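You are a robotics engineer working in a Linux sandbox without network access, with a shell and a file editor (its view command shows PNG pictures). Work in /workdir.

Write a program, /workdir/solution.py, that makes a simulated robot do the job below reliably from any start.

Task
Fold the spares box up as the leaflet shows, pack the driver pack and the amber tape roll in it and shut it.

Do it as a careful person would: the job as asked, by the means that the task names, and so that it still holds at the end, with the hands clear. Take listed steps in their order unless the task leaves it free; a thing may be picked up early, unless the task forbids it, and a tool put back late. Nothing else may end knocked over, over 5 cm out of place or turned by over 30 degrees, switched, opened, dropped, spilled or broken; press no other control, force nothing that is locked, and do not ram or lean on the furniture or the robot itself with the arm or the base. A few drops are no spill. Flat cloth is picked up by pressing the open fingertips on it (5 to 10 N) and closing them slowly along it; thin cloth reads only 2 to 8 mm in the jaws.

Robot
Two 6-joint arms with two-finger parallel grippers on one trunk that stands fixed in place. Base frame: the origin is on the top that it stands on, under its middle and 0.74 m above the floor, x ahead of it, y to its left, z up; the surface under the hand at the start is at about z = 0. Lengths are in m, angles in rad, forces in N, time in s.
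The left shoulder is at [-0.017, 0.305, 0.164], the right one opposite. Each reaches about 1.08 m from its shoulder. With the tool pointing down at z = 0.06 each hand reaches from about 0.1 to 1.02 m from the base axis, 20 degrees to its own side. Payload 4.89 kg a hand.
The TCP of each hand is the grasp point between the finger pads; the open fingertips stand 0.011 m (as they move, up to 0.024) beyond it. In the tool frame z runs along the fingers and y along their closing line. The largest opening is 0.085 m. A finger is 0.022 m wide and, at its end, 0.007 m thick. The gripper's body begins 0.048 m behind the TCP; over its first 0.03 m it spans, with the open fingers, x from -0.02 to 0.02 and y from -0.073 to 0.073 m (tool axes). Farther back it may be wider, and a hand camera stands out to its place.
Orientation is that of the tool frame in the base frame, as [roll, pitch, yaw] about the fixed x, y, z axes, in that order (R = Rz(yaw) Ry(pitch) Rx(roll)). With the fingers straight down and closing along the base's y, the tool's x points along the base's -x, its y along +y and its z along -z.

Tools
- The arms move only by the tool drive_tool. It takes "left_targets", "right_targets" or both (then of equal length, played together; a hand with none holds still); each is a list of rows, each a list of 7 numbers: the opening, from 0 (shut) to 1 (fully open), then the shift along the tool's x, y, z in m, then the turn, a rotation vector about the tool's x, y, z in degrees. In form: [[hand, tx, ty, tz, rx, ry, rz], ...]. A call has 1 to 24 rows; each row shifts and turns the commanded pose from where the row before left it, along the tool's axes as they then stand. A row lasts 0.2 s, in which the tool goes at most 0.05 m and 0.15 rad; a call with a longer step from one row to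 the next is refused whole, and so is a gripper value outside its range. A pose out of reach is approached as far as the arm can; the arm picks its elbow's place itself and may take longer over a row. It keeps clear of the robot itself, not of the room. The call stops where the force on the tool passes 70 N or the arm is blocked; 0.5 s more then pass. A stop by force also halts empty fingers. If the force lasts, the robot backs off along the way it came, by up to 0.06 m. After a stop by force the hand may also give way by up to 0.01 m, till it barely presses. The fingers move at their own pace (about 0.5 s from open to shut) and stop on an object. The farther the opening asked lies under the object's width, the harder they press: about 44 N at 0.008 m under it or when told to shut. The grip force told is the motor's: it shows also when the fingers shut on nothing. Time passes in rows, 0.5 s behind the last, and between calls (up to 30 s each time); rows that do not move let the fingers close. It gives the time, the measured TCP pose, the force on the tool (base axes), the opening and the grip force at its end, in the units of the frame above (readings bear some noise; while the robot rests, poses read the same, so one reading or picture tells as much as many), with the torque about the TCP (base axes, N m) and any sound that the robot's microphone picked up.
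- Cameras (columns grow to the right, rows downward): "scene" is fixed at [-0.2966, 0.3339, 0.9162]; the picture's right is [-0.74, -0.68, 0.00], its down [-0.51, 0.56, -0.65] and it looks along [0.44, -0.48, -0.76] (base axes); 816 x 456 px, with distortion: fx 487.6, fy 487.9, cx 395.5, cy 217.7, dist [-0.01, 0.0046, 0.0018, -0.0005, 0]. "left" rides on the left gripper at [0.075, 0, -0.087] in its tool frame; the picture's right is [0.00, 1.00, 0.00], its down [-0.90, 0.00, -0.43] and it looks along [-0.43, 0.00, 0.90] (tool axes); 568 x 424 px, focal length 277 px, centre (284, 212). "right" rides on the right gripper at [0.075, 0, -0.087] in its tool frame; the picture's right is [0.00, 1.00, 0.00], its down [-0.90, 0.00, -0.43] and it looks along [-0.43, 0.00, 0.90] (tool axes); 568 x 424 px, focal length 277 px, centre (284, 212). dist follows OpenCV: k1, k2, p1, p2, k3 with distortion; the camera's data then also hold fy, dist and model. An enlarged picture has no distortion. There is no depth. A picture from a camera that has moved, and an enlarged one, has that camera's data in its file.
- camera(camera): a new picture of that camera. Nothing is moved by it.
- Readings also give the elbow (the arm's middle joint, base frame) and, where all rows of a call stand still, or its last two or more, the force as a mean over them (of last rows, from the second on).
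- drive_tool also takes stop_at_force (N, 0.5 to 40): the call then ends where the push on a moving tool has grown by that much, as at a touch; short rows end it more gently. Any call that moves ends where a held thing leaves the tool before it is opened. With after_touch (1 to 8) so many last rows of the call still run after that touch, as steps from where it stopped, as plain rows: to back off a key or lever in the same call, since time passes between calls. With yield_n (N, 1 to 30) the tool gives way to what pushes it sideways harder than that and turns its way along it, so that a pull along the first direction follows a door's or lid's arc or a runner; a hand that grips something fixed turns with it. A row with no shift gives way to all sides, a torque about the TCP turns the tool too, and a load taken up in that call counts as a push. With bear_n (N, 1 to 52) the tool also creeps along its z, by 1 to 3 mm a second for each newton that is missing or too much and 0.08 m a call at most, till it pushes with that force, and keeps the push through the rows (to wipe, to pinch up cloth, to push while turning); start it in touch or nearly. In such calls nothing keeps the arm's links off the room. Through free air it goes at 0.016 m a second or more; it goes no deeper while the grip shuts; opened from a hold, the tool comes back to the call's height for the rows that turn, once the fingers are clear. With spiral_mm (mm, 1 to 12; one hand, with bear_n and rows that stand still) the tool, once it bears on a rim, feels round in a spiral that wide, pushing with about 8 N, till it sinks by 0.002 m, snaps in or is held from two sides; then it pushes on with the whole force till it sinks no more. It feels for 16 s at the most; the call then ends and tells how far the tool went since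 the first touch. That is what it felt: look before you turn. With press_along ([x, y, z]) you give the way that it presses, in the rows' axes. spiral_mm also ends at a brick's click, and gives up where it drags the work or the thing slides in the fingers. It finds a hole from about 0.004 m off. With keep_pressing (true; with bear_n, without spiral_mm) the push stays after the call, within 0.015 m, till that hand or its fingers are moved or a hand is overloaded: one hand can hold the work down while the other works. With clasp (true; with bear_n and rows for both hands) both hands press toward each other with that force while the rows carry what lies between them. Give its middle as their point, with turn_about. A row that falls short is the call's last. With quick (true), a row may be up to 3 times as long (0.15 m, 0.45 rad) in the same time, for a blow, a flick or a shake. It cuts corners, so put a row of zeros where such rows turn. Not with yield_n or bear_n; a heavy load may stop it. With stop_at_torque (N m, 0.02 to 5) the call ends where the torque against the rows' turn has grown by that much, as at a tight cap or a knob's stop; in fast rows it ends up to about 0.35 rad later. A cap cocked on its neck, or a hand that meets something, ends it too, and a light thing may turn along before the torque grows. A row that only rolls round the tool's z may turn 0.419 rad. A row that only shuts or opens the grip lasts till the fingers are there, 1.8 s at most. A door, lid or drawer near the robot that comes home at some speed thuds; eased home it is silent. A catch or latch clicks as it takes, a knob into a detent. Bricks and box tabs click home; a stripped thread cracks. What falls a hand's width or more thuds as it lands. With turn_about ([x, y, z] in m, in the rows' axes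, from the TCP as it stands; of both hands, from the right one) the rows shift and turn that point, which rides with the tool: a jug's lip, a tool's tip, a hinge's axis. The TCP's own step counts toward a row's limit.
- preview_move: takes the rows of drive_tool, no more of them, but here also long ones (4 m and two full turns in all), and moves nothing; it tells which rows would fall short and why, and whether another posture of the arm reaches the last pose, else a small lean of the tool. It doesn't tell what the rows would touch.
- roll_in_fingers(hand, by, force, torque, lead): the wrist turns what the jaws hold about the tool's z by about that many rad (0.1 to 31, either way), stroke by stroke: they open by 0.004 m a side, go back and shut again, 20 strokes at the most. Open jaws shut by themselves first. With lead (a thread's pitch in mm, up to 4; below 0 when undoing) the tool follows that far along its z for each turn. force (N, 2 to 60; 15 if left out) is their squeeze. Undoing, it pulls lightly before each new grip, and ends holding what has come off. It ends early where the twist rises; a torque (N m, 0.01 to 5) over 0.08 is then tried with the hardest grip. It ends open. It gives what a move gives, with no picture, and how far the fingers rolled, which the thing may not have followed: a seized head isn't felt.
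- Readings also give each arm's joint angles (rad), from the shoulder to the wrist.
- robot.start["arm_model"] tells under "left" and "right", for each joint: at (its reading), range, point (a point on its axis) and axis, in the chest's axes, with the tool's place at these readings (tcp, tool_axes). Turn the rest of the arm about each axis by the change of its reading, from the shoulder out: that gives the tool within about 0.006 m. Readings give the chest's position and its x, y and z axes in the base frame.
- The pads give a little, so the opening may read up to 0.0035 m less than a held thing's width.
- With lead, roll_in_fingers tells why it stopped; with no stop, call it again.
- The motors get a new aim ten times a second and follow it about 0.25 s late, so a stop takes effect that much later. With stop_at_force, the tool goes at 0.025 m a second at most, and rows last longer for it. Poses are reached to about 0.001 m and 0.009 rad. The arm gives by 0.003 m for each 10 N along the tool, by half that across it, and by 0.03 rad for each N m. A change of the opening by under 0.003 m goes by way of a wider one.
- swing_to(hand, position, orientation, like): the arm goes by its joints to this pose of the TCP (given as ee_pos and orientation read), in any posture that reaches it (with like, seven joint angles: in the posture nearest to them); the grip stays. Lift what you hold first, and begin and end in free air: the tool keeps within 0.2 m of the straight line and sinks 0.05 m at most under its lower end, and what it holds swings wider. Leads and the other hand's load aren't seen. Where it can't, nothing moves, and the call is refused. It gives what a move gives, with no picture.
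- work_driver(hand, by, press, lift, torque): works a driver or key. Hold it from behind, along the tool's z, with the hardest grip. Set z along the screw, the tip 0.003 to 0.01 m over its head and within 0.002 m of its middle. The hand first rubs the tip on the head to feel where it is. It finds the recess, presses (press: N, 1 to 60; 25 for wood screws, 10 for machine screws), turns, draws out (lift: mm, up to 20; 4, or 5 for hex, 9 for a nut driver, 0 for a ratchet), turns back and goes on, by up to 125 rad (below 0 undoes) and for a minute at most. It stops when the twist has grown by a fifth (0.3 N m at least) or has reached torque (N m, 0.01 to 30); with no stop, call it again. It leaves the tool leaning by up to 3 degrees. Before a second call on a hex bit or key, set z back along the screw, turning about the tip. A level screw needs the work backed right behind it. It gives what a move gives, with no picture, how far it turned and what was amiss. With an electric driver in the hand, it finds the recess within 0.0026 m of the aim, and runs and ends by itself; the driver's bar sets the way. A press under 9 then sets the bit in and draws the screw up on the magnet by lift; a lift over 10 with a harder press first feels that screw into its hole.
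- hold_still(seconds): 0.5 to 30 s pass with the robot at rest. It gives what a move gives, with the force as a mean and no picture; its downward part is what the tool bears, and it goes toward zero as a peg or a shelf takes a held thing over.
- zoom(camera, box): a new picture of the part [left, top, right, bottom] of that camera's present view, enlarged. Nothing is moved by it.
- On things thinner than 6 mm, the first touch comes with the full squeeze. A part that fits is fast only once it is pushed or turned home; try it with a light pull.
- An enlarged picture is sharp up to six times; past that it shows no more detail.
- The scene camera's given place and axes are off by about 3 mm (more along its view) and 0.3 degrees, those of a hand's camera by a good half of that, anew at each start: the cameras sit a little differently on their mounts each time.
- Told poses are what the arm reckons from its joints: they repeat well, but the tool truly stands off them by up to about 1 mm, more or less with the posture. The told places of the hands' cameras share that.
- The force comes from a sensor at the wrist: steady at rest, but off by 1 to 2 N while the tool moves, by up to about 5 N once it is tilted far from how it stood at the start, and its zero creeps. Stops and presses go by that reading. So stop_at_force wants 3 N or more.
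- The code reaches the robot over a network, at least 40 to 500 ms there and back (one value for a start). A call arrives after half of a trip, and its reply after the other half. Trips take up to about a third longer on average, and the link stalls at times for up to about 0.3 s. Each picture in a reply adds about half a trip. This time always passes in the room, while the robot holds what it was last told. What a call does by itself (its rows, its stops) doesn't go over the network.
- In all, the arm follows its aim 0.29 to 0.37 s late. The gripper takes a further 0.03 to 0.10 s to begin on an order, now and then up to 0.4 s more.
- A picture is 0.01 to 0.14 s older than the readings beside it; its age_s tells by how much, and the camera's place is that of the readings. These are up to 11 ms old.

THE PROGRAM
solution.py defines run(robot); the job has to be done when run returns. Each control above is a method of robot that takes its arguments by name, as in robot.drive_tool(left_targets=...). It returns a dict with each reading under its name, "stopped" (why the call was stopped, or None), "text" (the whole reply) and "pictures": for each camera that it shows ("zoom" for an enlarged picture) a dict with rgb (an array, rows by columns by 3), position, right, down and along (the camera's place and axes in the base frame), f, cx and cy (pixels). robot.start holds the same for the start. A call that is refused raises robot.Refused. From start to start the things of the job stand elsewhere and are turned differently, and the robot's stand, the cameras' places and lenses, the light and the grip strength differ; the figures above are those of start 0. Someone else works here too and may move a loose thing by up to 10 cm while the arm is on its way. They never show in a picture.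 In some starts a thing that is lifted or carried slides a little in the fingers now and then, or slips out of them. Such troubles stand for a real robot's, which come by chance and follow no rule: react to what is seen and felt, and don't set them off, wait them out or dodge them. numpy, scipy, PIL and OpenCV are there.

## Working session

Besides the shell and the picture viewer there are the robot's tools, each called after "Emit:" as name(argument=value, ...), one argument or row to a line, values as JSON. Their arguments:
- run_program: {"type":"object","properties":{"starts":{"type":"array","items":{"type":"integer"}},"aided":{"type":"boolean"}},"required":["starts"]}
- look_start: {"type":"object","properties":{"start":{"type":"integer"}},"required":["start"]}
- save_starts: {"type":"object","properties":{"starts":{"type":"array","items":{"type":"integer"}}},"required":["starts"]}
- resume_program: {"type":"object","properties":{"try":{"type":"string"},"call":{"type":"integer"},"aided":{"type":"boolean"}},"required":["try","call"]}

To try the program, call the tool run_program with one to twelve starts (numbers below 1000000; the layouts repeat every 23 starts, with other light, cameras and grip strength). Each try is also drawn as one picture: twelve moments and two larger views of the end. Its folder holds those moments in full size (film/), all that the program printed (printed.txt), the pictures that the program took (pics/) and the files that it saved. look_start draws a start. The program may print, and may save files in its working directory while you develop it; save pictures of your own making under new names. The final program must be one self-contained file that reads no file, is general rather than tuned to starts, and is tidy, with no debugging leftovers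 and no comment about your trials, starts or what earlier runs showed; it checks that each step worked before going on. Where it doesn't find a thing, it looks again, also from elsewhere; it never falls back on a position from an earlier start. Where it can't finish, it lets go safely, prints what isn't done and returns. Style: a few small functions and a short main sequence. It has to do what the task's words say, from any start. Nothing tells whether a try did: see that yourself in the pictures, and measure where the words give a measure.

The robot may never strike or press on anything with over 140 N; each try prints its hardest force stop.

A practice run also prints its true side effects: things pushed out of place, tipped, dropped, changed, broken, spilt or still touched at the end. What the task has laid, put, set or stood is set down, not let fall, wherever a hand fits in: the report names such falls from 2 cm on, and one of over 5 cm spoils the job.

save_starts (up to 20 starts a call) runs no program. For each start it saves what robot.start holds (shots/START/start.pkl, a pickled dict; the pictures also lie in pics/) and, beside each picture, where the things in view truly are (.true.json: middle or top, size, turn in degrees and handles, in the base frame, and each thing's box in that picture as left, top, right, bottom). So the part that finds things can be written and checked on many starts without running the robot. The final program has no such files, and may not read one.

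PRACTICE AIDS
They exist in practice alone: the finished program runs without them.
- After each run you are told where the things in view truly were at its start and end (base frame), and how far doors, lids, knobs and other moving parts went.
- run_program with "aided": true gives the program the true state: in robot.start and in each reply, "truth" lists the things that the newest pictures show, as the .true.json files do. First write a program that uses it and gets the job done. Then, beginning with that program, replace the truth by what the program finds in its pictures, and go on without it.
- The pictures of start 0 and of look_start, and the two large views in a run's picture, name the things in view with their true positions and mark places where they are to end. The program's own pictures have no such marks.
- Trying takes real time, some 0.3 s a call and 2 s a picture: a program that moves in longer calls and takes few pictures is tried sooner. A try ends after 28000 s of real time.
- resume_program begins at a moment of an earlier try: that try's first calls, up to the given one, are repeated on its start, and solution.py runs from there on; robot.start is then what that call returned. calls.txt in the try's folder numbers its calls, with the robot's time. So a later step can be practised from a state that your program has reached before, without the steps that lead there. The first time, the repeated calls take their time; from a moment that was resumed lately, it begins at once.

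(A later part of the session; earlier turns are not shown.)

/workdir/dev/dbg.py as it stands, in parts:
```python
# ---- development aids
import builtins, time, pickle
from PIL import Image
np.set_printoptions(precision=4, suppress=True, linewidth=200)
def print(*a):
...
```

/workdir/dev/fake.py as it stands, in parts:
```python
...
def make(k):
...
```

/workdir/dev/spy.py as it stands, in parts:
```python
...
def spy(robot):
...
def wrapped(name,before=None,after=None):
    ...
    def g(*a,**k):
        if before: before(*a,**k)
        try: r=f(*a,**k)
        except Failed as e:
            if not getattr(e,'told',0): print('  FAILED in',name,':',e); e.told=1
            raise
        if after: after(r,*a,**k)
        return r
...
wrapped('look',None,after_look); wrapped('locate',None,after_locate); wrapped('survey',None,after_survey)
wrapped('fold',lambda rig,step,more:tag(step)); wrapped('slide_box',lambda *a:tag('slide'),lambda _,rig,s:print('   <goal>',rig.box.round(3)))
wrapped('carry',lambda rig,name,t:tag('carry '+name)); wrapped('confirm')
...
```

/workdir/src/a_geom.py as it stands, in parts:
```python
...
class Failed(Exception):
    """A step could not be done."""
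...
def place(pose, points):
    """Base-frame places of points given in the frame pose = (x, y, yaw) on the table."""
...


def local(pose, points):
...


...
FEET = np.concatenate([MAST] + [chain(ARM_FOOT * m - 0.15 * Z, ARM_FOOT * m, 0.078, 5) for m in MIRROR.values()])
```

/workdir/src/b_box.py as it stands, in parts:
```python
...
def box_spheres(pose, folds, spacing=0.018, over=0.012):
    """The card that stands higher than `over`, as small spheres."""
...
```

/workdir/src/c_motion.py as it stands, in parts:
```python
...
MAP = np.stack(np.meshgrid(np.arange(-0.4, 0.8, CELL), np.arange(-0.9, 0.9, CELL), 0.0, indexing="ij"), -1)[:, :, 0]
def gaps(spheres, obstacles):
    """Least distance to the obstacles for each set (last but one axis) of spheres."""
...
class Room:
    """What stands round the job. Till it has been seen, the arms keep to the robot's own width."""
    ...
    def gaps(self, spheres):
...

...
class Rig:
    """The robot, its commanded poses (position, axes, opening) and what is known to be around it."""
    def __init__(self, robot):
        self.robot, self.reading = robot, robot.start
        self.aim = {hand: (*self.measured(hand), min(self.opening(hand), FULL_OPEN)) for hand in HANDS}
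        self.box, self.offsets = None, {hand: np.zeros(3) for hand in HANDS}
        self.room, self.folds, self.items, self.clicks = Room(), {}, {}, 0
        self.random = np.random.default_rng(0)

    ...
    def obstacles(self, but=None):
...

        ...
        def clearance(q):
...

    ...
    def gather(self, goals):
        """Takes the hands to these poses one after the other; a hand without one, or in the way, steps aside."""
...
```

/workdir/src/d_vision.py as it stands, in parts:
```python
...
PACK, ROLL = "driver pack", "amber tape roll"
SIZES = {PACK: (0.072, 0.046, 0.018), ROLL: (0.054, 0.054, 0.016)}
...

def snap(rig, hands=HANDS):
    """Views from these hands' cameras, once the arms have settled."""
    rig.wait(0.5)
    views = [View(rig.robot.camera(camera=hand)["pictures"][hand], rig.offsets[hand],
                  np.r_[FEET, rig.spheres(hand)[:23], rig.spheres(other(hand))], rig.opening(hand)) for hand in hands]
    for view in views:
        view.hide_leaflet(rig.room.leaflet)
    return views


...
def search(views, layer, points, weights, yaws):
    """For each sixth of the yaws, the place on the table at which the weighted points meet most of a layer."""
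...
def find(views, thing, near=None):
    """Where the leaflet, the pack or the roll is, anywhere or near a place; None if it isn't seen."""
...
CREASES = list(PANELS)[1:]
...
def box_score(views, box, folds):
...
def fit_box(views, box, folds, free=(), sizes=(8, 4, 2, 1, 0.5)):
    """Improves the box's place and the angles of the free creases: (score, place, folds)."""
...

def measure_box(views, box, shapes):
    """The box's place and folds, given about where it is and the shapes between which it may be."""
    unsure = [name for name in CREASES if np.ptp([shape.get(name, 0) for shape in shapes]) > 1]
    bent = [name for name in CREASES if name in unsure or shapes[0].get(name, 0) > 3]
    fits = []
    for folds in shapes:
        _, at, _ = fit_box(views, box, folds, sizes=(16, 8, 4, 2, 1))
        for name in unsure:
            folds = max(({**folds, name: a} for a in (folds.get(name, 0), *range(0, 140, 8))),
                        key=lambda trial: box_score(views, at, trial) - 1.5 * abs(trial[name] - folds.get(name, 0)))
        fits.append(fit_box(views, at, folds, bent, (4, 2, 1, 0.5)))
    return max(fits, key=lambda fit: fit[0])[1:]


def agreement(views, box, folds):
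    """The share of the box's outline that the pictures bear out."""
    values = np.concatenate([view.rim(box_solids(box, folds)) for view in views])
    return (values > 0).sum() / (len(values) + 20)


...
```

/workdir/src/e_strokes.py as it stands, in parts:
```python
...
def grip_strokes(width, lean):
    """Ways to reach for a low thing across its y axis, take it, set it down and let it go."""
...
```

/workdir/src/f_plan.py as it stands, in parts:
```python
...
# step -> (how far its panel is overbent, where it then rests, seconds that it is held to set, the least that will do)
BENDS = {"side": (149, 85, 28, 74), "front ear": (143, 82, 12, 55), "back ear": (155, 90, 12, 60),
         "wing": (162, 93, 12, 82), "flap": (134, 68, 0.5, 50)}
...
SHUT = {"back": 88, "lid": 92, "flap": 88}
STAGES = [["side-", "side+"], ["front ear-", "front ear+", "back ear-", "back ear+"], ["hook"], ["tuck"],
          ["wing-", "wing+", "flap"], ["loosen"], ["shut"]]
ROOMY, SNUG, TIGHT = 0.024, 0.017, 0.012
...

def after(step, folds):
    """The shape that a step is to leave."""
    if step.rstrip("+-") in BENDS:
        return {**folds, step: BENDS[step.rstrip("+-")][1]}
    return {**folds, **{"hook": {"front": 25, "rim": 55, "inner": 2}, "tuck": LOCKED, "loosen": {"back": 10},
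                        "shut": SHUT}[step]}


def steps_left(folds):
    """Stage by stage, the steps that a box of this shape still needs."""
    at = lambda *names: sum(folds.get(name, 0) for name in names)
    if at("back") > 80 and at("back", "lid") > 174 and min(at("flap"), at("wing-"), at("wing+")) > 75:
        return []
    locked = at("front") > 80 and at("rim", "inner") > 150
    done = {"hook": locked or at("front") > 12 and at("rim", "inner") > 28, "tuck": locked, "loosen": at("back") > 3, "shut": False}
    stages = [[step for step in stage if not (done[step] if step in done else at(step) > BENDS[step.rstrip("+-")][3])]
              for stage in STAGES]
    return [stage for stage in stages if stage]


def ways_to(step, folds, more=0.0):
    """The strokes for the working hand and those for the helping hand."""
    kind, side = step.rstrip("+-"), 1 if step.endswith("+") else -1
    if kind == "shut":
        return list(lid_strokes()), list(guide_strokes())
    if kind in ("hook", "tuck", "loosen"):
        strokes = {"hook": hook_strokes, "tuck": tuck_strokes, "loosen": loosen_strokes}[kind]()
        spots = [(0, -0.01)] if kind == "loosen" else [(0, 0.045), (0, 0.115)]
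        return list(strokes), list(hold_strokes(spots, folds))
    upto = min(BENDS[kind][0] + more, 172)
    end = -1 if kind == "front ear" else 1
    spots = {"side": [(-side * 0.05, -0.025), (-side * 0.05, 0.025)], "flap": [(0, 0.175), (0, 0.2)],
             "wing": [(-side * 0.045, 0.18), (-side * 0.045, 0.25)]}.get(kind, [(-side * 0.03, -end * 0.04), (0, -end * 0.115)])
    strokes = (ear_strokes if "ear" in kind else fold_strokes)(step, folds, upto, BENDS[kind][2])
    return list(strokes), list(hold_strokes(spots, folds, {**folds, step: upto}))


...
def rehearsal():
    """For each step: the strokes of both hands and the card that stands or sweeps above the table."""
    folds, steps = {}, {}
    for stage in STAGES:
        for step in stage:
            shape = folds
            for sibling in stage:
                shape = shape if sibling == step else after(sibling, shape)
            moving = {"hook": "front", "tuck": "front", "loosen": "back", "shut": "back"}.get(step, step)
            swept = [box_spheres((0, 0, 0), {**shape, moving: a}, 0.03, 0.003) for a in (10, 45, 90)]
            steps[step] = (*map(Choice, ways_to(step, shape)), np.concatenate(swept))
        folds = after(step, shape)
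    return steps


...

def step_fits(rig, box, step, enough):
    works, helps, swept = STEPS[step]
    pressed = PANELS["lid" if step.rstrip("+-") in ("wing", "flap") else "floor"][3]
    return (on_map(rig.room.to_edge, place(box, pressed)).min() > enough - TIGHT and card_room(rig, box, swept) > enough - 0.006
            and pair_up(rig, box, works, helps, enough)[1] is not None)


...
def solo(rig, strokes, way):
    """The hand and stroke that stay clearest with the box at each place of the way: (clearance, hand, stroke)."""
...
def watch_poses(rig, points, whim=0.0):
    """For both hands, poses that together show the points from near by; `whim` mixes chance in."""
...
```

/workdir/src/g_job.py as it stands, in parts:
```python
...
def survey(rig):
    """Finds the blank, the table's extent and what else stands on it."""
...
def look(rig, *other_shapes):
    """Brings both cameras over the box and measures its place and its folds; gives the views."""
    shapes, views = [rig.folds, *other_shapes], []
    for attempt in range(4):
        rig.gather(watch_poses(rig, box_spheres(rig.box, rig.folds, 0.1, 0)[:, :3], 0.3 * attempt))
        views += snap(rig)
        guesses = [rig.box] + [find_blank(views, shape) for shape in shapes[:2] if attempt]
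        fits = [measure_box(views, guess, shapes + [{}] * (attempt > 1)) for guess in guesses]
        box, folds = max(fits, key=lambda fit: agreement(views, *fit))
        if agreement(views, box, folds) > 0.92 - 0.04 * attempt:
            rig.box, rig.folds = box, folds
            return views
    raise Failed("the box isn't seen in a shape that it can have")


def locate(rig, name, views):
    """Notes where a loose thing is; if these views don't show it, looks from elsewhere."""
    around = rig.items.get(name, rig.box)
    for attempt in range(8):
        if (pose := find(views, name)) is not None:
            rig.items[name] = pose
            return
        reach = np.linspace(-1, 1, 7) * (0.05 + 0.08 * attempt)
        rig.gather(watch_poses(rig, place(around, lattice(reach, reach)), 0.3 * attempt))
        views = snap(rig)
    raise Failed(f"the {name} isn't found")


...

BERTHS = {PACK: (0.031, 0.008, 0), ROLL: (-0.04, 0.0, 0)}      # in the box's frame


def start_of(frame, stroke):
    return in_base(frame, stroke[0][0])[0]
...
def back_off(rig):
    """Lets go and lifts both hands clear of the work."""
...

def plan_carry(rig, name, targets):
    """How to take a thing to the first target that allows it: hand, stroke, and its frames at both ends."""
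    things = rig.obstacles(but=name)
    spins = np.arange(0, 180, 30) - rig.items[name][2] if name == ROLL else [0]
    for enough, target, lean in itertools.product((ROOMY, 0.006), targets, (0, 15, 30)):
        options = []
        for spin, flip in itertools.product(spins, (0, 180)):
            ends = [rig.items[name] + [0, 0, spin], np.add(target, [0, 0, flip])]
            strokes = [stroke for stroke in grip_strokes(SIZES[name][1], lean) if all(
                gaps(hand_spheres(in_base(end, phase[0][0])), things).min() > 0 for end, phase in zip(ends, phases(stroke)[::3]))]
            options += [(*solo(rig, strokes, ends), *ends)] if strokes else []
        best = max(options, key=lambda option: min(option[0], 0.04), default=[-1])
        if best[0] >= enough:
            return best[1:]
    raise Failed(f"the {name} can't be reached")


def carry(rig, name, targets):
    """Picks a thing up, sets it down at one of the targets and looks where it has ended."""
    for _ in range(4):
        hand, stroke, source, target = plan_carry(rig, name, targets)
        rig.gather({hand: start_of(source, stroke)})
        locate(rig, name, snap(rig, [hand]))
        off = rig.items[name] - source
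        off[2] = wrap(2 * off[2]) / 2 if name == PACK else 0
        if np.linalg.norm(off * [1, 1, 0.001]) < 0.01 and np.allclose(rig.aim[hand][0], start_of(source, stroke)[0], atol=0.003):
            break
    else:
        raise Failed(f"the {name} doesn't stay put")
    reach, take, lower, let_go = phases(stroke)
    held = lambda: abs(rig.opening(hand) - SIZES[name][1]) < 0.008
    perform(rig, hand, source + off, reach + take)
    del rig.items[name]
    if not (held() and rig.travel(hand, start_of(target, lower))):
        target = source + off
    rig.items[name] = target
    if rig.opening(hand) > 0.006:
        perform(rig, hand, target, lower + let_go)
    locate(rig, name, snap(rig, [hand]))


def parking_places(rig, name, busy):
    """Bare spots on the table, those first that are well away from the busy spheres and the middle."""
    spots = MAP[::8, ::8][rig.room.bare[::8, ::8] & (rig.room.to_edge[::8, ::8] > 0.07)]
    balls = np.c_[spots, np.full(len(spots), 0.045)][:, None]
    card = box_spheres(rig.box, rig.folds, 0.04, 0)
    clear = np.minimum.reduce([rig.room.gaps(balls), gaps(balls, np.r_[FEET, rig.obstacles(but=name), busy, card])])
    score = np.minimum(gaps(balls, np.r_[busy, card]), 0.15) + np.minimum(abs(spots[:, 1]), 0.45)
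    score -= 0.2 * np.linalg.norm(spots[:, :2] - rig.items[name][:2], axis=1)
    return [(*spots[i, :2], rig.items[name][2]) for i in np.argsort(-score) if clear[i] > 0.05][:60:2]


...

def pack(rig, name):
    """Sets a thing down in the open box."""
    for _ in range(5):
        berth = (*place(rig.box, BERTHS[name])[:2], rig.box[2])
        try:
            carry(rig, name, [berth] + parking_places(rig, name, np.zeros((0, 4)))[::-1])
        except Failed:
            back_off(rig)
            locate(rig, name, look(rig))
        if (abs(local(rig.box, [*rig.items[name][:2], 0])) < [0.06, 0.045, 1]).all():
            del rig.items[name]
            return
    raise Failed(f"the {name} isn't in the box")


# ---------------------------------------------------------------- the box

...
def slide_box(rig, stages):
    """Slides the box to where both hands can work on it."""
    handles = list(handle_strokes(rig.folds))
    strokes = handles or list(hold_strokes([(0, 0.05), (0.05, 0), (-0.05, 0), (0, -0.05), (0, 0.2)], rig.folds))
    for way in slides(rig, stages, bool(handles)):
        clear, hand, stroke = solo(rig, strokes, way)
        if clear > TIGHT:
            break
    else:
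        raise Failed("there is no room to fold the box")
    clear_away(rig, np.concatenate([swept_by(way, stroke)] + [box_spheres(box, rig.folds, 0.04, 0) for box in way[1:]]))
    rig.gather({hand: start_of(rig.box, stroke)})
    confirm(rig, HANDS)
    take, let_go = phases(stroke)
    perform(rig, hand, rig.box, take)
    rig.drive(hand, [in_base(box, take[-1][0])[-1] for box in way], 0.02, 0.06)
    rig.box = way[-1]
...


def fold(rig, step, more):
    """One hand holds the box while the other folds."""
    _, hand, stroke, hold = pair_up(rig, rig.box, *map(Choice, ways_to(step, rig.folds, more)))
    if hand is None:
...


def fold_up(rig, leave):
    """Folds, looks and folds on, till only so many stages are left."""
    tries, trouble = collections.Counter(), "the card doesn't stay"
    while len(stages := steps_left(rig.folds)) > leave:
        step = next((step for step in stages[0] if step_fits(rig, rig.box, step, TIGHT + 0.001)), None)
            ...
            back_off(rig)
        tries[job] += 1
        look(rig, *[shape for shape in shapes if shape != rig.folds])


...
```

```bash
cd /workdir; python3 - <<'E'
s=open('src/d_vision.py').read()
a=s.index("def measure_box"); b=s.index("def agreement")
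s=s[:a]+'''def measure_box(views, box, shapes):
    """The box's place and folds, given about where it is and the shapes between which it may be."""
    angles = {name: [shape.get(name, 0) for shape in shapes] for name in CREASES}
    unsure = [name for name in CREASES if np.ptp(angles[name]) > 1]
    # Ears and the inner wall stand inside the outline; they are measured only where they are in doubt.
    free = [name for name in CREASES if "ear" not in name and (name in unsure or angles[name][0] > 3 and name not in ("rim", "inner"))]
    fits = []
    for folds in shapes:
        _, at, _ = fit_box(views, box, folds, sizes=(16, 8, 4, 2, 1))
        for name in unsure:
            folds = max(({**folds, name: a} for a in (folds.get(name, 0), *np.arange(min(angles[name]), max(angles[name]) + 4, 8))),
                        key=lambda trial: box_score(views, at, trial) - 1.5 * abs(trial[name] - folds.get(name, 0)))
        fits.append(fit_box(views, at, folds, free, (4, 2, 1, 0.5)))
    return max(fits, key=lambda fit: fit[0])[1:]


'''+s[b:]
open('src/d_vision.py','w').write(s)

s=open('src/f_plan.py').read()
a=s.index("def steps_left"); b=s.index("def ways_to")
s=s[:a]+'''def steps_left(rig):
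    """Stage by stage, the steps that the box still needs, by its measured folds and the clicks of its tabs."""
    at = lambda *names: sum(rig.folds.get(name, 0) for name in names)
    done = {step: at(step) > BENDS[step.rstrip("+-")][3] for step in CREASES if step.rstrip("+-") in BENDS}
    for mark in "-+":
        done["side" + mark] |= done["front ear" + mark] or done["back ear" + mark]
    done["tuck"] = rig.clicks >= 2 and at("front") > 78
    done["hook"] = at("front") > 12 and at("rim", "inner") > 28
    done["loosen"] = at("back") > 3
    done["shut"] = at("back") > 80 and at("back", "lid") > 174 and at("flap") > 75
    stages = [[step for step in stage if not done[step]] for stage in STAGES]
    return [stage for stage in stages if stage]


'''+s[b:]
s=s.replace('"side": (149, 85, 28, 74)','"side": (149, 85, 28, 77)')
open('src/f_plan.py','w').write(s)

s=open('src/g_job.py').read()
s=s.replace("for box in way], 0.02, 0.06)","for box in way], 0.015 if handles else 0.005, 0.06)")
s=s.replace("steps_left(rig.folds)","steps_left(rig)")
s=s.replace('''        tries[job] += 1
        look(rig, *[shape for shape in shapes if shape != rig.folds])''','''        tries[job] += 1
        clicked_home = step == "tuck" and rig.clicks >= 2
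        look(rig, *[shape for shape in shapes if shape != rig.folds and not clicked_home])''')
a=s.index("def parking_places"); b=s.index("def pack(")
s=s[:a]+'''def free_spots(rig, name, busy, appeal):
    """Places for a thing on the bare table, clear of the busy spheres; those of most appeal first."""
    spots = MAP[::8, ::8][rig.room.bare[::8, ::8] & (rig.room.to_edge[::8, ::8] > 0.07)]
    balls = np.c_[spots, np.full(len(spots), 0.045)][:, None]
    taken = np.r_[FEET, rig.obstacles(but=name), busy, box_spheres(rig.box, rig.folds, 0.04, 0)]
    balls = balls[np.minimum(rig.room.gaps(balls), gaps(balls, taken)) > 0.05]
    return [(*ball[0, :2], rig.items[name][2]) for ball in sorted(balls, key=appeal, reverse=True)][:90:3]


def clear_away(rig, busy):
    """Parks the loose things that lie within the busy spheres, well out to the side."""
    for name in list(rig.items) * 3:
        here = rig.items[name][:2]
        if gaps(np.array([[*here, 0.0, 0.045]]), busy) < 0.012:
            appeal = lambda ball: min(gaps(ball, busy), 0.15) + min(abs(ball[0, 1]), 0.45) - 0.3 * np.linalg.norm(ball[0, :2] - here)
            carry(rig, name, free_spots(rig, name, busy, appeal))


'''+s[b:]
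s=s.replace("carry(rig, name, [berth] + parking_places(rig, name, np.zeros((0, 4)))[::-1])","carry(rig, name, [berth] + free_spots(rig, name, FEET, lambda ball: -np.linalg.norm(ball[0, :2] - berth[:2])))")
open('src/g_job.py','w').write(s)

s=open('dev/fake.py').read()
a=s.index("def snap")
s=s[:a]+'''def snap(rig,h=0): return []
def look(rig,*s):
    rig.gather(watch_poses(rig, box_spheres(rig.box, rig.folds, 0.1, 0)[:, :3])); rig.box=rig.box+rig.random.normal(size=3)*[0.0015,0.0015,0.4]
def confirm(rig,s): pass
def locate(*a): pass
OUT=[]
def logged(name,f):
    g=globals()[name]
    def h(rig,*a):
        try: g(rig,*a); OUT.append(f(rig,*a))
        except Failed as e: OUT.append(f' [{name} {a[0] if name!="slide_box" else a[0][0]}: {e}]'); raise
    globals()[name]=h
logged('fold',lambda *a:'.'); logged('slide_box',lambda rig,s:' (%.2f,%.2f,%.0f)'%tuple(rig.box)); logged('carry',lambda rig,n,t:' '+n[-4:]+'>%.2f,%.2f'%tuple(rig.items[n][:2]))
Rig.opening=lambda s,h: s.reading[h+'_opening'] or 0.05
def sim(k):
    rig,l=make(k); OUT[:]=['%d: (%.2f,%.2f,%.0f)'%(k,*rig.box)]; t=time.time(); rig.room.bare=MAP[...,0]<0.6; rig.random=np.random.default_rng(SEED)
    rig.items={n:l[s] for n,s in ((PACK,'pack'),(ROLL,'roll')) if l[s] is not None}
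    try:
        look(rig); fold_up(rig,1)
        for n in list(rig.items): pack(rig,n)
        fold_up(rig,0)
    except Exception as e:
        OUT.append(f' FAIL {e!r} {[f.name for f in traceback.extract_tb(e.__traceback__)][1:]}')
    print(''.join(OUT),'cpu',round(time.time()-t),'t',round(rig.robot.t),flush=True)
import os; SEED=int(os.environ.get('SEED',0))
if __name__=='__main__':
    with mp.Pool(2) as p: p.map(sim,[int(a) for a in sys.argv[1:]] or range(23),1)
'''
open('dev/fake.py','w').write(s)
E
cd dev; OMP_NUM_THREADS=1 python3 fake.py 0 5 21 1 14 7
```

```text
5: (0.09,-0.18,-158) (0.06,-0.14,-158).. (0.14,-0.16,-159)... pack>0.36,0.42 (0.10,-0.14,-219)... (0.21,-0.11,-254). roll>0.52,0.42 (0.17,0.05,-181)... pack>0.14,0.04 roll>0.22,0.05 (0.13,-0.10,-244). cpu 21 t 878
0: (0.10,-0.20,-158) (0.06,-0.16,-158).. (0.16,-0.05,-189).. (0.09,-0.18,-252).. (0.08,-0.15,-219).. pack>0.36,0.42 (0.17,0.06,-188).. (0.15,0.13,-169).. pack>0.12,0.11 [slide_box ['shut']: there is no room to fold the box] [slide_box ['shut']: there is no room to fold the box] [slide_box ['shut']: there is no room to fold the box] (0.35,0.27,-233). cpu 34 t 886
21: (0.06,-0.17,-157) (0.08,-0.14,-157)... roll>0.36,0.42 (0.21,-0.08,-198)..... pack>0.52,0.42 (0.08,0.16,-145).... roll>0.11,0.19 pack>0.05,0.14 (0.09,0.19,-89). cpu 20 t 830
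1: (0.02,-0.24,-18) pack>0.20,-0.78 (0.15,-0.19,-18)... (0.17,-0.18,15).. (0.11,-0.14,-43). (0.19,-0.14,-85). (0.18,-0.17,-100). (0.17,0.08,-178).. (0.17,0.16,-174).. roll>0.20,0.17 pack>0.00,-0.18 pack>0.00,-0.18 pack>0.00,-0.18 pack>0.00,-0.18 pack>0.00,-0.18 FAIL Failed("the driver pack isn't in the box") ['pack'] cpu 25 t 967
14: (0.08,0.23,158) (0.28,-0.20,158)..... (0.26,0.09,166).... (0.24,0.11,180)... pack>0.20,0.10 roll>0.27,0.11 (0.28,0.17,172). cpu 25 t 788
7: (0.07,-0.16,-180) roll>0.24,0.46 (0.16,-0.17,-180). (0.19,-0.15,-182)... pack>0.40,0.46 (0.24,0.08,-233).... (0.24,0.05,-202).. (0.27,0.16,-196).. roll>0.31,0.15 pack>0.24,0.16. cpu 27 t 822
```

```bash
cd /workdir; python3 - <<'E'
s=open('src/f_plan.py').read()
s=s.replace('''["loosen"], ["shut"]]''','''["loosen"], [PACK, ROLL], ["shut"]]
BERTHS = {PACK: (0.031, 0.008, 0), ROLL: (-0.04, 0.0, 0)}      # in the box's frame''')
s=s.replace('''    done["shut"] =''','''    done.update({name: name in rig.packed for name in BERTHS})
    done["shut"] =''')
s=s.replace('''def after(step, folds):
    """The shape that a step is to leave."""
''','''def berth(box, name):
    return np.array([*place(box, BERTHS[name])[:2], box[2]])


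def after(step, folds):
    """The shape that a step is to leave."""
''')
s=s.replace('''"shut": SHUT}[step]}''','''"shut": SHUT}.get(step, {})}''')
s=s.replace('''    for stage in STAGES:
        for step in stage:
            shape = folds''','''    for stage in (stage for stage in STAGES if PACK not in stage):
        for step in stage:
            shape = folds''')
s=s.replace('''def step_fits(rig, box, step, enough):
''','''def step_fits(rig, box, step, enough):
    """Whether the step can be done with the box here, with so much clearance."""
    if step in BERTHS:
        return solo(rig, list(grip_strokes(SIZES[step][1], 0)), [berth(box, step)])[0] > enough
''')
open('src/f_plan.py','w').write(s)

s=open('src/c_motion.py').read()
s=s.replace("self.room, self.folds, self.items, self.clicks = Room(), {}, {}, 0","self.room, self.folds, self.clicks, self.items, self.packed = Room(), {}, 0, {}, set()")
open('src/c_motion.py','w').write(s)

s=open('src/g_job.py').read()
s=s.replace('''BERTHS = {PACK: (0.031, 0.008, 0), ROLL: (-0.04, 0.0, 0)}      # in the box's frame


''','')
s=s.replace('''def plan_carry(rig, name, targets):
    """How to take a thing to the first target that allows it: hand, stroke, and its frames at both ends."""''','''def plan_carry(rig, name, source, targets):
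    """How to take a thing to the first target that allows it (hand, stroke, its frames at both ends), or None."""''')
s=s.replace("np.arange(0, 180, 30) - rig.items[name][2] if","np.arange(0, 180, 30) - source[2] if").replace("ends = [rig.items[name] + [0, 0, spin],","ends = [np.add(source, [0, 0, spin]),")
s=s.replace('''            return best[1:]
    raise Failed(f"the {name} can't be reached")''','''            return best[1:]
    return None''')
s=s.replace('''        hand, stroke, source, target = plan_carry(rig, name, targets)
''','''        if not (plan := plan_carry(rig, name, rig.items[name], targets)):
            raise Failed(f"the {name} can't be reached")
        hand, stroke, source, target = plan
''')
a=s.index("def pack("); b=s.index("# ---------------------------------------------------------------- the box")
s=s[:a]+'''def pack(rig, name):
    """Sets a thing down in the open box; if no hand reaches both, first takes it to where the other hand can."""
    targets = [berth(rig.box, name)]
    if not plan_carry(rig, name, rig.items[name], targets):
        spots = free_spots(rig, name, FEET, lambda ball: -np.linalg.norm(ball[0, :2] - rig.box[:2]))
        targets = [spot for spot in spots if plan_carry(rig, name, spot, targets)]
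    carry(rig, name, targets)
    if (abs(local(rig.box, [*rig.items[name][:2], 0])) < [0.065, 0.055, 1]).all():
        del rig.items[name]
        rig.packed.add(name)


'''+s[b:]
a=s.index("def fold_up(")
s=s[:a]+'''def attempt(rig, stages, tries):
    """Does the next step, or slides the box to where it can be done, and looks what has come of it."""
    step = next((step for step in stages[0] if step_fits(rig, rig.box, step, TIGHT + 0.001)), None)
    job, shapes = step or "room for " + stages[0][0], [rig.folds, after(step or "", rig.folds)]
    tries[job] += 1
    if tries[job] > (5 if step else 8):
        raise Failed(f"'{job}' didn't work out")
    try:
        if step is None:
            slide_box(rig, stages)
        elif step in BERTHS:
            pack(rig, step)
        else:
            fold(rig, step)
    except Failed as trouble:
        print(f"Looking again, as {trouble}.")
        back_off(rig)
    clicked_home = step == "tuck" and rig.clicks >= 2
    views = look(rig, *[shape for shape in shapes if shape != rig.folds and not clicked_home])
    rig.items.update({name: pose for name in rig.items if (pose := find(views, name)) is not None})


def run(robot):
    rig, tries = Rig(robot), collections.Counter()
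    try:
        survey(rig)
        while stages := steps_left(rig):
            attempt(rig, stages, tries)
    except (Failed, robot.Refused) as trouble:
        back_off(rig)
        print(f"Stopped, as {trouble}. Not done: {', '.join(sum(steps_left(rig), []))}.")
'''
s=s.replace("def fold(rig, step, more):","def fold(rig, step):").replace("ways_to(step, rig.folds, more)","ways_to(step, rig.folds)")
s=s.replace("for attempt in range(4):","for count in range(4):").replace("for attempt in range(8):","for count in range(8):").replace("* attempt","* count").replace("if attempt]","if count]").replace("(attempt > 1)","(count > 1)")
open('src/g_job.py','w').write(s)
s=open('src/f_plan.py').read()
s=s.replace("def ways_to(step, folds, more=0.0):","def ways_to(step, folds):").replace("upto = min(BENDS[kind][0] + more, 172)","upto = BENDS[kind][0] + 4 * (folds.get(step, 0) > 50)")
open('src/f_plan.py','w').write(s)
s=open('dev/fake.py').read()
s=s.replace('''        look(rig); fold_up(rig,1)
        for n in list(rig.items): pack(rig,n)
        fold_up(rig,0)
''','''        look(rig); rig.packed=set(SIZES)-set(rig.items); tries=collections.Counter()
        while st:=steps_left(rig): attempt(rig,st,tries)
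''').replace("    print(''.join(OUT)","    builtins.print(''.join(OUT)").replace("OUT=[]","OUT=[]\nimport builtins\ndef print(*a): pass")
open('dev/fake.py','w').write(s)
s=open('dev/spy.py').read()
s=s.replace("lambda rig,step,more:","lambda rig,step:").replace("print('  FAILED in',name,':',e)","print('  FAILED in',name,':',str(e)[:60])")
open('dev/spy.py','w').write(s)
E
cat > dev/s <<'E'
#!/usr/bin/env python3
"""compact summary of the newest run (or run number)"""
import sys,glob,re,os
D=glob.glob('/workdir/runs/*'); n=int(sys.argv[1]) if sys.argv[1:] else max(int(os.path.basename(d).split('_')[0]) for d in D)
for d in sorted(glob.glob(f'/workdir/runs/{n:03d}_*'),key=lambda d:int(d.split('start')[1])):
    k=int(d.split('start')[1]); out=f'[{k}={k%23}]'; worst=0
    for l in open(d+'/log.txt'):
        l=l.strip()
        if l.startswith('# '): out+=' '+l[2:].replace('front ear','FE').replace('back ear','BE').replace('carry amber tape ','').replace('carry driver ','').replace('side','S').replace('wing','W')
        elif l.startswith('<t='):
            m=re.search(r'n=(\d+) a=([\d.]+)>(?: e=(\S+))?(.*)',l)
            if int(m[1])>2 or float(m[2])<0.94: out+=f'(n{m[1]} a{m[2]})'
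            if m[3]: worst=max(worst,*[abs(float(x)) for x in m[3].split(',')[:2]])
            R={'S':(80,93),'FE':(78,92),'BE':(80,95),'W':(87,99),'FL':(64,92),'BK':(5,92)}
            for nm,a,b in re.findall(r'(\S+)=(-?\d+)/(-?\d+)',m[4]):
                lo,hi=R.get(nm.rstrip('+-'),(0,0)); a=int(a)
                if not(lo<=a<=hi) and not (nm[1]=='E' and -14<a<2) and not (nm,round(a/10)) in (('FR',3),('FR',9),('RIM',5),('RIM',9),('RIM',10),('IN',0),('IN',8),('IN',9),('LID',9),('LID',0)) and a!=0: out+=f'<{nm}={a}/{b}>'
        elif l.startswith('!'): out+=' cc' if 'click, click' in l else ' {'+re.sub(r'stopped in row \d+ \(\w+ hand\): |the force on the tool | hand out of reach.*can','',l[2:])[:70]+'}'
        elif l.startswith('leaflet'): out+=' '+re.sub(r'\s+',' ',l.split('] ',1)[1] if l[8]=='[' else l).split(' off')[0]
        elif l.startswith(('<','Looking')): pass
        else: out+=' ['+l[:150]+']'
    print(out,f'err {worst}')
E
chmod +x dev/s; cd dev; OMP_NUM_THREADS=1 python3 fake.py 1 13; ./b spy
```

```text
1: (0.02,-0.24,-18) pack>0.20,-0.78 (0.15,-0.19,-18) FAIL TypeError("'NoneType' object is not iterable") ['attempt', 'find', 'search', 'seen_at'] cpu 2 t 87
13: (0.03,-0.17,176) pack>0.44,0.46 roll>0.40,-0.46 (0.20,0.12,177) FAIL TypeError("'NoneType' object is not iterable") ['attempt', 'find', 'search', 'seen_at'] cpu 3 t 109
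```

Emit:
run_program(
  starts=[0,1,3,6,11,14],
  aided=true,
)

```text
start 0: the program ran to its end; ended at 1394 s after 651 calls; force stops 6, the hardest at 90 N; side effects: none; picture: runs/074_start0/film.png
truly, at the start (base frame, m): spares box middle [0.103, -0.196, 0.002], turned -158.0 degrees; driver pack middle [0.032, 0.099, 0.009], turned 91.0 degrees; box leaflet middle [0.397, -0.109, 0.133], turned -86.0 degrees; motor carton middle [0.63, -0.74, 0.06], turned -94.0 degrees; spares box left side middle [0.206, -0.153, 0.002], turned to 0.0 degrees (shut 90.0, open 0.0); spares box left front ear middle [0.165, -0.054, 0.002], turned to -0.0 degrees (shut 90.0, open 0.0); spares box left lid wing middle [0.278, -0.354, 0.002], turned to 0.0 degrees (shut 90.0, open 0.0); spares box left back ear middle [0.247, -0.252, 0.002], turned to 0.0 degrees (shut 90.0, open 0.0)
truly, at the end (base frame, m): spares box middle [0.174, 0.169, 0.002], turned 180.0 degrees; driver pack middle [0.638, 0.728, 0.069], turned 77.0 degrees; spares box inside top [0.174, 0.167, 0.003], turned 180.0 degrees; amber tape roll middle [0.214, 0.168, 0.011], turned 20.0 degrees; spares box wall top middle [0.174, 0.248, 0.052], turned to 93.1 degrees (shut 90.0, open 0.0); spares box inner wall middle [0.174, 0.244, 0.027], turned to 86.1 degrees (shut 90.0, open 0.0); spares box front wall middle [0.174, 0.251, 0.027], turned to 89.5 degrees (shut 90.0, open 0.0); spares box left back ear middle [0.232, 0.09, 0.027], turned to 89.3 degrees (shut 90.0, open 0.0); spares box left lid wing middle [0.255, -0.041, 0.037], turned to 90.0 degrees (shut 90.0, open 0.0); spares box left side middle [0.26, 0.169, 0.027], turned to 89.6 degrees (shut 90.0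, open 0.0); spares box right front ear middle [0.117, 0.248, 0.027], turned to 89.6 degrees (shut 90.0, open 0.0); spares box right back ear middle [0.115, 0.091, 0.027], turned to 89.5 degrees (shut 90.0, open 0.0); spares box back wall middle [0.173, 0.062, 0.005], turned to 8.4 degrees (shut 90.0, open 0.0); spares box lid middle [0.173, -0.039, 0.017], turned to -2.4 degrees (shut 90.0, open 0.0); spares box right lid wing middle [0.092, -0.04, 0.037], turned to 93.0 degrees (shut 90.0, open 0.0); spares box right side middle [0.087, 0.169, 0.027], turned to 89.9 degrees (shut 90.0, open 0.0)
truly, parts that move: spares box left side turns from 90 (shut) to 0 (open) degrees: 0 at the start, 0 to 143.6 on the way, 89.6 at the end; spares box left front ear turns from 90 (shut) to 0 (open) degrees: -0 at the start, -20.8 to 137.7 on the way, 89.6 at the end; spares box left lid wing turns from 90 (shut) to 0 (open) degrees: 0 at the start, 0 to 158.9 on the way, 90 at the end; spares box left back ear turns from 90 (shut) to 0 (open) degrees: 0 at the start, -20.8 to 150.6 on the way, 89.3 at the end; spares box wall top turns from 90 (shut) to 0 (open) degrees: -0 at the start, -0 to 97.4 on the way, 93.1 at the end; spares box inner wall turns from 90 (shut) to 0 (open) degrees: -0 at the start, -1.6 to 106.5 on the way, 86.1 at the end; spares box front wall turns from 90 (shut) to 0 (open) degrees: -0 at the start, -0.9 to 90.5 on the way, 89.5 at the end; spares box right front ear turns from 90 (shut) to 0 (open) degrees: -0 at the start, -18 to 139.6 on the way, 89.6 at the end

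start 1: the program ran to its end; ended at 1555 s after 590 calls; force stops 0; side effects: none; picture: runs/074_start1/film.png
truly, at the start (base frame, m): spares box middle [0.02, -0.24, 0.002], turned -18.0 degrees; driver pack middle [0.207, -0.422, 0.009], turned -19.0 degrees; spares box inside top [0.02, -0.238, 0.003], turned -18.0 degrees; amber tape roll middle [0.115, -0.649, 0.008], turned 26.0 degrees; spares box right lid wing middle [0.181, -0.068, 0.002], turned to 0.0 degrees (shut 90.0, open 0.0); spares box right back ear middle [0.159, -0.172, 0.002], turned to 0.0 degrees (shut 90.0, open 0.0); spares box lid flap middle [0.113, 0.052, 0.002], turned to 0.0 degrees (shut 90.0, open 0.0)
truly, at the end (base frame, m): spares box middle [0.12, -0.129, 0.002], turned -75.0 degrees; spares box right lid wing middle [0.144, -0.208, 0.035], turned to 89.7 degrees (shut 90.0, open 0.0); spares box lid middle [0.127, -0.127, 0.055], turned to 90.8 degrees (shut 90.0, open 0.0); spares box right side middle [0.142, -0.213, 0.027], turned to 89.8 degrees (shut 90.0, open 0.0); spares box back wall middle [0.2, -0.108, 0.027], turned to 87.4 degrees (shut 90.0, open 0.0); spares box left lid wing middle [0.102, -0.049, 0.035], turned to 90.6 degrees (shut 90.0, open 0.0); spares box wall top middle [0.044, -0.149, 0.053], turned to 89.0 degrees (shut 90.0, open 0.0); spares box left side middle [0.098, -0.046, 0.027], turned to 90.1 degrees (shut 90.0, open 0.0); spares box lid flap middle [0.052, -0.147, 0.036], turned to 88.6 degrees (shut 90.0, open 0.0); spares box inner wall middle [0.048, -0.148, 0.028], turned to 90.2 degrees (shut 90.0, open 0.0); spares box front wall middle [0.041, -0.15, 0.027], turned to 89.4 degrees (shut 90.0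, open 0.0)
truly, parts that move: spares box right lid wing turns from 90 (shut) to 0 (open) degrees: 0 at the start, 0 to 161.9 on the way, 89.7 at the end; spares box right back ear turns from 90 (shut) to 0 (open) degrees: 0 at the start, -21.5 to 149.2 on the way, 89.4 at the end; spares box lid flap turns from 90 (shut) to 0 (open) degrees: 0 at the start, 0 to 135.3 on the way, 88.6 at the end; spares box lid turns from 90 (shut) to 0 (open) degrees: 0 at the start, -2.7 to 90.8 on the way, 90.8 at the end; spares box back wall turns from 90 (shut) to 0 (open) degrees: -0 at the start, -0.6 to 90.5 on the way, 87.4 at the end; spares box right side turns from 90 (shut) to 0 (open) degrees: 0 at the start, 0 to 143.8 on the way, 89.8 at the end; spares box left back ear turns from 90 (shut) to 0 (open) degrees: 0 at the start, -10.8 to 151.4 on the way, 89.5 at the end; spares box left side turns from 90 (shut) to 0 (open) degrees: 0 at the start, 0 to 139.8 on the way, 90.1 at the end

start 3: the program ran to its end; ended at 903 s after 421 calls; force stops 0; side effects: none; picture: runs/074_start3/film.png
truly, at the start (base frame, m): spares box middle [0.179, -0.08, 0.002], turned -146.0 degrees; driver pack middle [0.31, 0.153, 0.009], turned 61.0 degrees; spares box inside top [0.18, -0.081, 0.003], turned -146.0 degrees; amber tape roll middle [0.125, 0.164, 0.008], turned 0.0 degrees; box leaflet middle [0.539, -0.031, 0.133], turned -72.0 degrees; spares box left lid wing middle [0.383, -0.198, 0.002], turned to 0.0 degrees (shut 90.0, open 0.0); spares box left back ear middle [0.332, -0.105, 0.002], turned to 0.0 degrees (shut 90.0, open 0.0); spares box lid middle [0.297, -0.253, 0.002], turned to 0.0 degrees (shut 90.0, open 0.0);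 spares box left side middle [0.272, -0.016, 0.002], turned to 0.0 degrees (shut 90.0, open 0.0); spares box lid flap middle [0.352, -0.333, 0.002], turned to 0.0 degrees (shut 90.0, open 0.0); spares box back wall middle [0.24, -0.168, 0.002], turned to -0.0 degrees (shut 90.0, open 0.0)
truly, at the end (base frame, m): spares box middle [0.261, -0.077, 0.002], turned 176.0 degrees; driver pack middle [0.32, 0.46, 0.009], turned -117.0 degrees; spares box inside top [0.261, -0.079, 0.003], turned 176.0 degrees; amber tape roll middle [0.125, 0.164, 0.008], turned 0.0 degrees; spares box inner wall middle [0.268, 0.009, 0.056], turned to 55.6 degrees (shut 90.0, open 0.0); spares box wall top middle [0.27, 0.034, 0.045], turned to 54.4 degrees (shut 90.0, open 0.0); spares box right front ear middle [0.207, 0.009, 0.03], turned to 83.0 degrees (shut 90.0, open 0.0); spares box left front ear middle [0.326, -0.001, 0.029], turned to 84.3 degrees (shut 90.0, open 0.0); spares box left back ear middle [0.315, -0.161, 0.029], turned to 88.3 degrees (shut 90.0, open 0.0); spares box front wall middle [0.269, 0.02, 0.022], turned to 52.4 degrees (shut 90.0, open 0.0); spares box right side middle [0.172, -0.07, 0.027], turned to 84.2 degrees (shut 90.0, open 0.0); spares box left side middle [0.349, -0.084, 0.027], turned to 86.0 degrees (shut 90.0, open 0.0); spares box right back ear middle [0.195, -0.151, 0.03], turned to 89.7 degrees (shut 90.0, open 0.0); spares box back wall middle [0.253, -0.184, 0.002], turned to -0.0 degrees (shut 90.0, open 0.0); spares box lid middle [0.245, -0.286, 0.002], turned to 0.0 degrees (shut 90.0, open 0.0); spares box left lid wing middle [0.346, -0.297, 0.002], turned to 0.1 degrees (shut 90.0, open 0.0)
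truly, parts that move: spares box left lid wing turns from 90 (shut) to 0 (open) degrees: 0 at the start, 0 to 0.1 on the way, 0.1 at the end; spares box left back ear turns from 90 (shut) to 0 (open) degrees: 0 at the start, -20.8 to 149.3 on the way, 88.3 at the end; spares box lid turns from 90 (shut) to 0 (open) degrees: 0 at the start, -0.1 to 2 on the way, 0 at the end; spares box left side turns from 90 (shut) to 0 (open) degrees: 0 at the start, 0 to 143.6 on the way, 86 at the end; spares box lid flap turns from 90 (shut) to 0 (open) degrees: 0 at the start, 0 to 0 on the way, -0 at the end; spares box back wall turns from 90 (shut) to 0 (open) degrees: -0 at the start, -0.2 to 7.3 on the way, -0 at the end; spares box left front ear turns from 90 (shut) to 0 (open) degrees: -0 at the start, -20.8 to 139.3 on the way, 84.3 at the end; spares box front wall turns from 90 (shut) to 0 (open) degrees: -0 at the start, -1 to 91.2 on the way, 52.4 at the end

start 6: the program ran to its end; ended at 999 s after 442 calls; force stops 3, the hardest at 70 N; side effects: none; picture: runs/074_start6/film.png
truly, at the start (base frame, m): spares box middle [0.222, 0.001, 0.002], turned -37.0 degrees; driver pack middle [0.051, -0.194, 0.009], turned -41.0 degrees; spares box inside top [0.223, 0.003, 0.003], turned -37.0 degrees; amber tape roll middle [0.325, -0.196, 0.008], turned 6.0 degrees; spares box right lid wing middle [0.431, 0.109, 0.002], turned to 0.0 degrees (shut 90.0, open 0.0); spares box right back ear middle [0.375, 0.019, 0.002], turned to 0.0 degrees (shut 90.0, open 0.0); spares box lid middle [0.348, 0.168, 0.002], turned to -0.0 degrees (shut 90.0, open 0.0); spares box lid flap middle [0.407, 0.246, 0.002], turned to 0.0 degrees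 (shut 90.0, open 0.0); spares box right side middle [0.311, -0.066, 0.002], turned to 0.0 degrees (shut 90.0, open 0.0); spares box back wall middle [0.286, 0.087, 0.002], turned to -0.0 degrees (shut 90.0, open 0.0)
truly, at the end (base frame, m): spares box middle [0.278, -0.087, 0.002], turned 1.0 degrees; spares box lid middle [0.277, -0.08, 0.054], turned to 91.5 degrees (shut 90.0, open 0.0); spares box wall top middle [0.279, -0.165, 0.052], turned to 93.0 degrees (shut 90.0, open 0.0); spares box left lid wing middle [0.196, -0.085, 0.034], turned to 91.4 degrees (shut 90.0, open 0.0); spares box lid flap middle [0.279, -0.157, 0.034], turned to 88.0 degrees (shut 90.0, open 0.0); spares box left side middle [0.191, -0.088, 0.027], turned to 89.6 degrees (shut 90.0, open 0.0); spares box inner wall middle [0.279, -0.162, 0.027], turned to 86.2 degrees (shut 90.0, open 0.0); spares box front wall middle [0.279, -0.169, 0.027], turned to 89.5 degrees (shut 90.0, open 0.0); spares box right lid wing middle [0.359, -0.082, 0.034], turned to 90.3 degrees (shut 90.0, open 0.0); spares box back wall middle [0.276, -0.004, 0.027], turned to 87.5 degrees (shut 90.0, open 0.0); spares box right side middle [0.364, -0.085, 0.027], turned to 89.7 degrees (shut 90.0, open 0.0)
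truly, parts that move: spares box right lid wing turns from 90 (shut) to 0 (open) degrees: 0 at the start, 0 to 158.8 on the way, 90.3 at the end; spares box right back ear turns from 90 (shut) to 0 (open) degrees: 0 at the start, -23.8 to 151.3 on the way, 89.6 at the end; spares box lid turns from 90 (shut) to 0 (open) degrees: -0 at the start, -2.7 to 91.5 on the way, 91.5 at the end; spares box lid flap turns from 90 (shut) to 0 (open) degrees: 0 at the start, 0 to 130.3 on the way, 88 at the end; spares box right side turns from 90 (shut) to 0 (open) degrees: 0 at the start, 0 to 144.7 on the way, 89.7 at the end; spares box back wall turns from 90 (shut) to 0 (open) degrees: -0 at the start, -0.7 to 90.5 on the way, 87.5 at the end; spares box left back ear turns from 90 (shut) to 0 (open) degrees: 0 at the start, -17.6 to 151.1 on the way, 89.5 at the end; spares box left side turns from 90 (shut) to 0 (open) degrees: -0 at the start, -0 to 142.4 on the way, 89.6 at the end

start 11: the program ran to its end; ended at 1217 s after 471 calls; force stops 1, the hardest at 70 N; side effects: none; picture: runs/074_start11/film.png
truly, at the start (base frame, m): spares box middle [0.087, -0.202, 0.002], turned 150.0 degrees; driver pack middle [0.162, 0.053, 0.009], turned 115.0 degrees; spares box inside top [0.086, -0.203, 0.003], turned 150.0 degrees; amber tape roll middle [0.163, 0.164, 0.008], turned 148.0 degrees; box leaflet middle [0.431, -0.23, 0.133], turned -98.0 degrees; spares box left side middle [0.183, -0.259, 0.002], turned to 0.0 degrees (shut 90.0, open 0.0)
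truly, at the end (base frame, m): spares box lid middle [0.357, 0.127, 0.053], turned to 91.9 degrees (shut 90.0, open 0.0); spares box right lid wing middle [0.308, 0.192, 0.034], turned to 93.4 degrees (shut 90.0, open 0.0); spares box wall top middle [0.423, 0.181, 0.053], turned to 89.3 degrees (shut 90.0, open 0.0); spares box right side middle [0.307, 0.199, 0.027], turned to 89.2 degrees (shut 90.0, open 0.0); spares box left lid wing middle [0.411, 0.066, 0.034], turned to 90.2 degrees (shut 90.0, open 0.0); spares box back wall middle [0.298, 0.079, 0.027], turned to 87.5 degrees (shut 90.0, open 0.0); spares box lid flap middle [0.417, 0.176, 0.033], turned to 87.7 degrees (shut 90.0, open 0.0); spares box left side middle [0.417, 0.064, 0.027], turned to 89.2 degrees (shut 90.0, open 0.0); spares box inner wall middle [0.42, 0.179, 0.027], turned to 89.9 degrees (shut 90.0, open 0.0); spares box front wall middle [0.426, 0.183, 0.027], turned to 89.4 degrees (shut 90.0, open 0.0); box leaflet middle [0.431, -0.23, 0.133], turned -98.0 degrees
truly, parts that move: spares box left side turns from 90 (shut) to 0 (open) degrees: 0 at the start, 0 to 142 on the way, 89.2 at the end; spares box left front ear turns from 90 (shut) to 0 (open) degrees: -0 at the start, -16.3 to 139.7 on the way, 89.6 at the end; spares box inner wall turns from 90 (shut) to 0 (open) degrees: -0 at the start, -1.6 to 109.1 on the way, 89.9 at the end; spares box wall top turns from 90 (shut) to 0 (open) degrees: -0 at the start, -0 to 90.9 on the way, 89.3 at the end; spares box front wall turns from 90 (shut) to 0 (open) degrees: -0 at the start, -1.1 to 90.5 on the way, 89.4 at the end; spares box left back ear turns from 90 (shut) to 0 (open) degrees: 0 at the start, -30.8 to 150.7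 on the way, 89.4 at the end; spares box right side turns from 90 (shut) to 0 (open) degrees: 0 at the start, 0 to 141.5 on the way, 89.2 at the end; spares box back wall turns from 90 (shut) to 0 (open) degrees: -0 at the start, -0.3 to 90.5 on the way, 87.5 at the end

start 14: the program ran to its end; ended at 978 s after 354 calls; force stops 2, the hardest at 70 N; side effects: none; picture: runs/074_start14/film.png
truly, at the start (base frame, m): spares box middle [0.078, 0.233, 0.002], turned 158.0 degrees; driver pack middle [0.307, 0.521, 0.009], turned -8.0 degrees; spares box inside top [0.078, 0.231, 0.003], turned 158.0 degrees; amber tape roll middle [0.162, 0.622, 0.008], turned 63.0 degrees; box leaflet middle [0.492, 0.183, 0.133], turned -99.0 degrees; spares box left side middle [0.182, 0.191, 0.002], turned to -0.0 degrees (shut 90.0, open 0.0); spares box left back ear middle [0.142, 0.092, 0.002], turned to 0.0 degrees (shut 90.0, open 0.0); spares box left front ear middle [0.222, 0.291, 0.002], turned to -0.0 degrees (shut 90.0, open 0.0); spares box left lid wing middle [0.093, -0.002, 0.002], turned to 0.0 degrees (shut 90.0, open 0.0)
truly, at the end (base frame, m): spares box middle [0.22, 0.113, 0.002], turned 151.0 degrees; driver pack middle [0.307, 0.521, 0.009], turned -8.0 degrees; spares box inside top [0.219, 0.112, 0.003], turned 151.0 degrees; amber tape roll middle [0.162, 0.622, 0.008], turned 63.0 degrees; spares box left front ear middle [0.312, 0.157, 0.029], turned to 81.5 degrees (shut 90.0, open 0.0); spares box right front ear middle [0.206, 0.213, 0.03], turned to 83.5 degrees (shut 90.0, open 0.0); spares box left side middle [0.297, 0.07, 0.027], turned to 86.0 degrees (shut 90.0, open 0.0); spares box right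 side middle [0.142, 0.156, 0.027], turned to 84.0 degrees (shut 90.0, open 0.0); spares box front wall middle [0.272, 0.207, 0.002], turned to -0.5 degrees (shut 90.0, open 0.0); spares box wall top middle [0.286, 0.232, 0.002], turned to 6.4 degrees (shut 90.0, open 0.0); spares box left back ear middle [0.235, 0.015, 0.029], turned to 89.0 degrees (shut 90.0, open 0.0); spares box inner wall middle [0.299, 0.257, 0.005], turned to -0.8 degrees (shut 90.0, open 0.0); spares box right back ear middle [0.129, 0.073, 0.03], turned to 88.5 degrees (shut 90.0, open 0.0); box leaflet middle [0.492, 0.183, 0.133], turned -99.0 degrees; spares box back wall middle [0.169, 0.019, 0.002], turned to 0.1 degrees (shut 90.0, open 0.0); spares box lid middle [0.119, -0.07, 0.002], turned to 0.0 degrees (shut 90.0, open 0.0)
truly, parts that move: spares box left side turns from 90 (shut) to 0 (open) degrees: -0 at the start, -0 to 143.7 on the way, 86 at the end; spares box left back ear turns from 90 (shut) to 0 (open) degrees: 0 at the start, -21.1 to 150.1 on the way, 89 at the end; spares box left front ear turns from 90 (shut) to 0 (open) degrees: -0 at the start, -21.2 to 138.5 on the way, 81.5 at the end; spares box left lid wing turns from 90 (shut) to 0 (open) degrees: 0 at the start, 0 to 0.1 on the way, 0.1 at the end; spares box back wall turns from 90 (shut) to 0 (open) degrees: -0 at the start, -0.5 to 0.2 on the way, 0.1 at the end; spares box lid turns from 90 (shut) to 0 (open) degrees: -0 at the start, -0.2 to 0.7 on the way, 0 at the end; spares box right back ear turns from 90 (shut) to 0 (open) degrees: 0 at the start, -12.3 to 149.7 on the way, 88.5 at the end; spares box right side turns from 90 (shut) to 0 (open) degrees: -0 at the start, -0 to 140.5 on the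 way, 84 at the end
```

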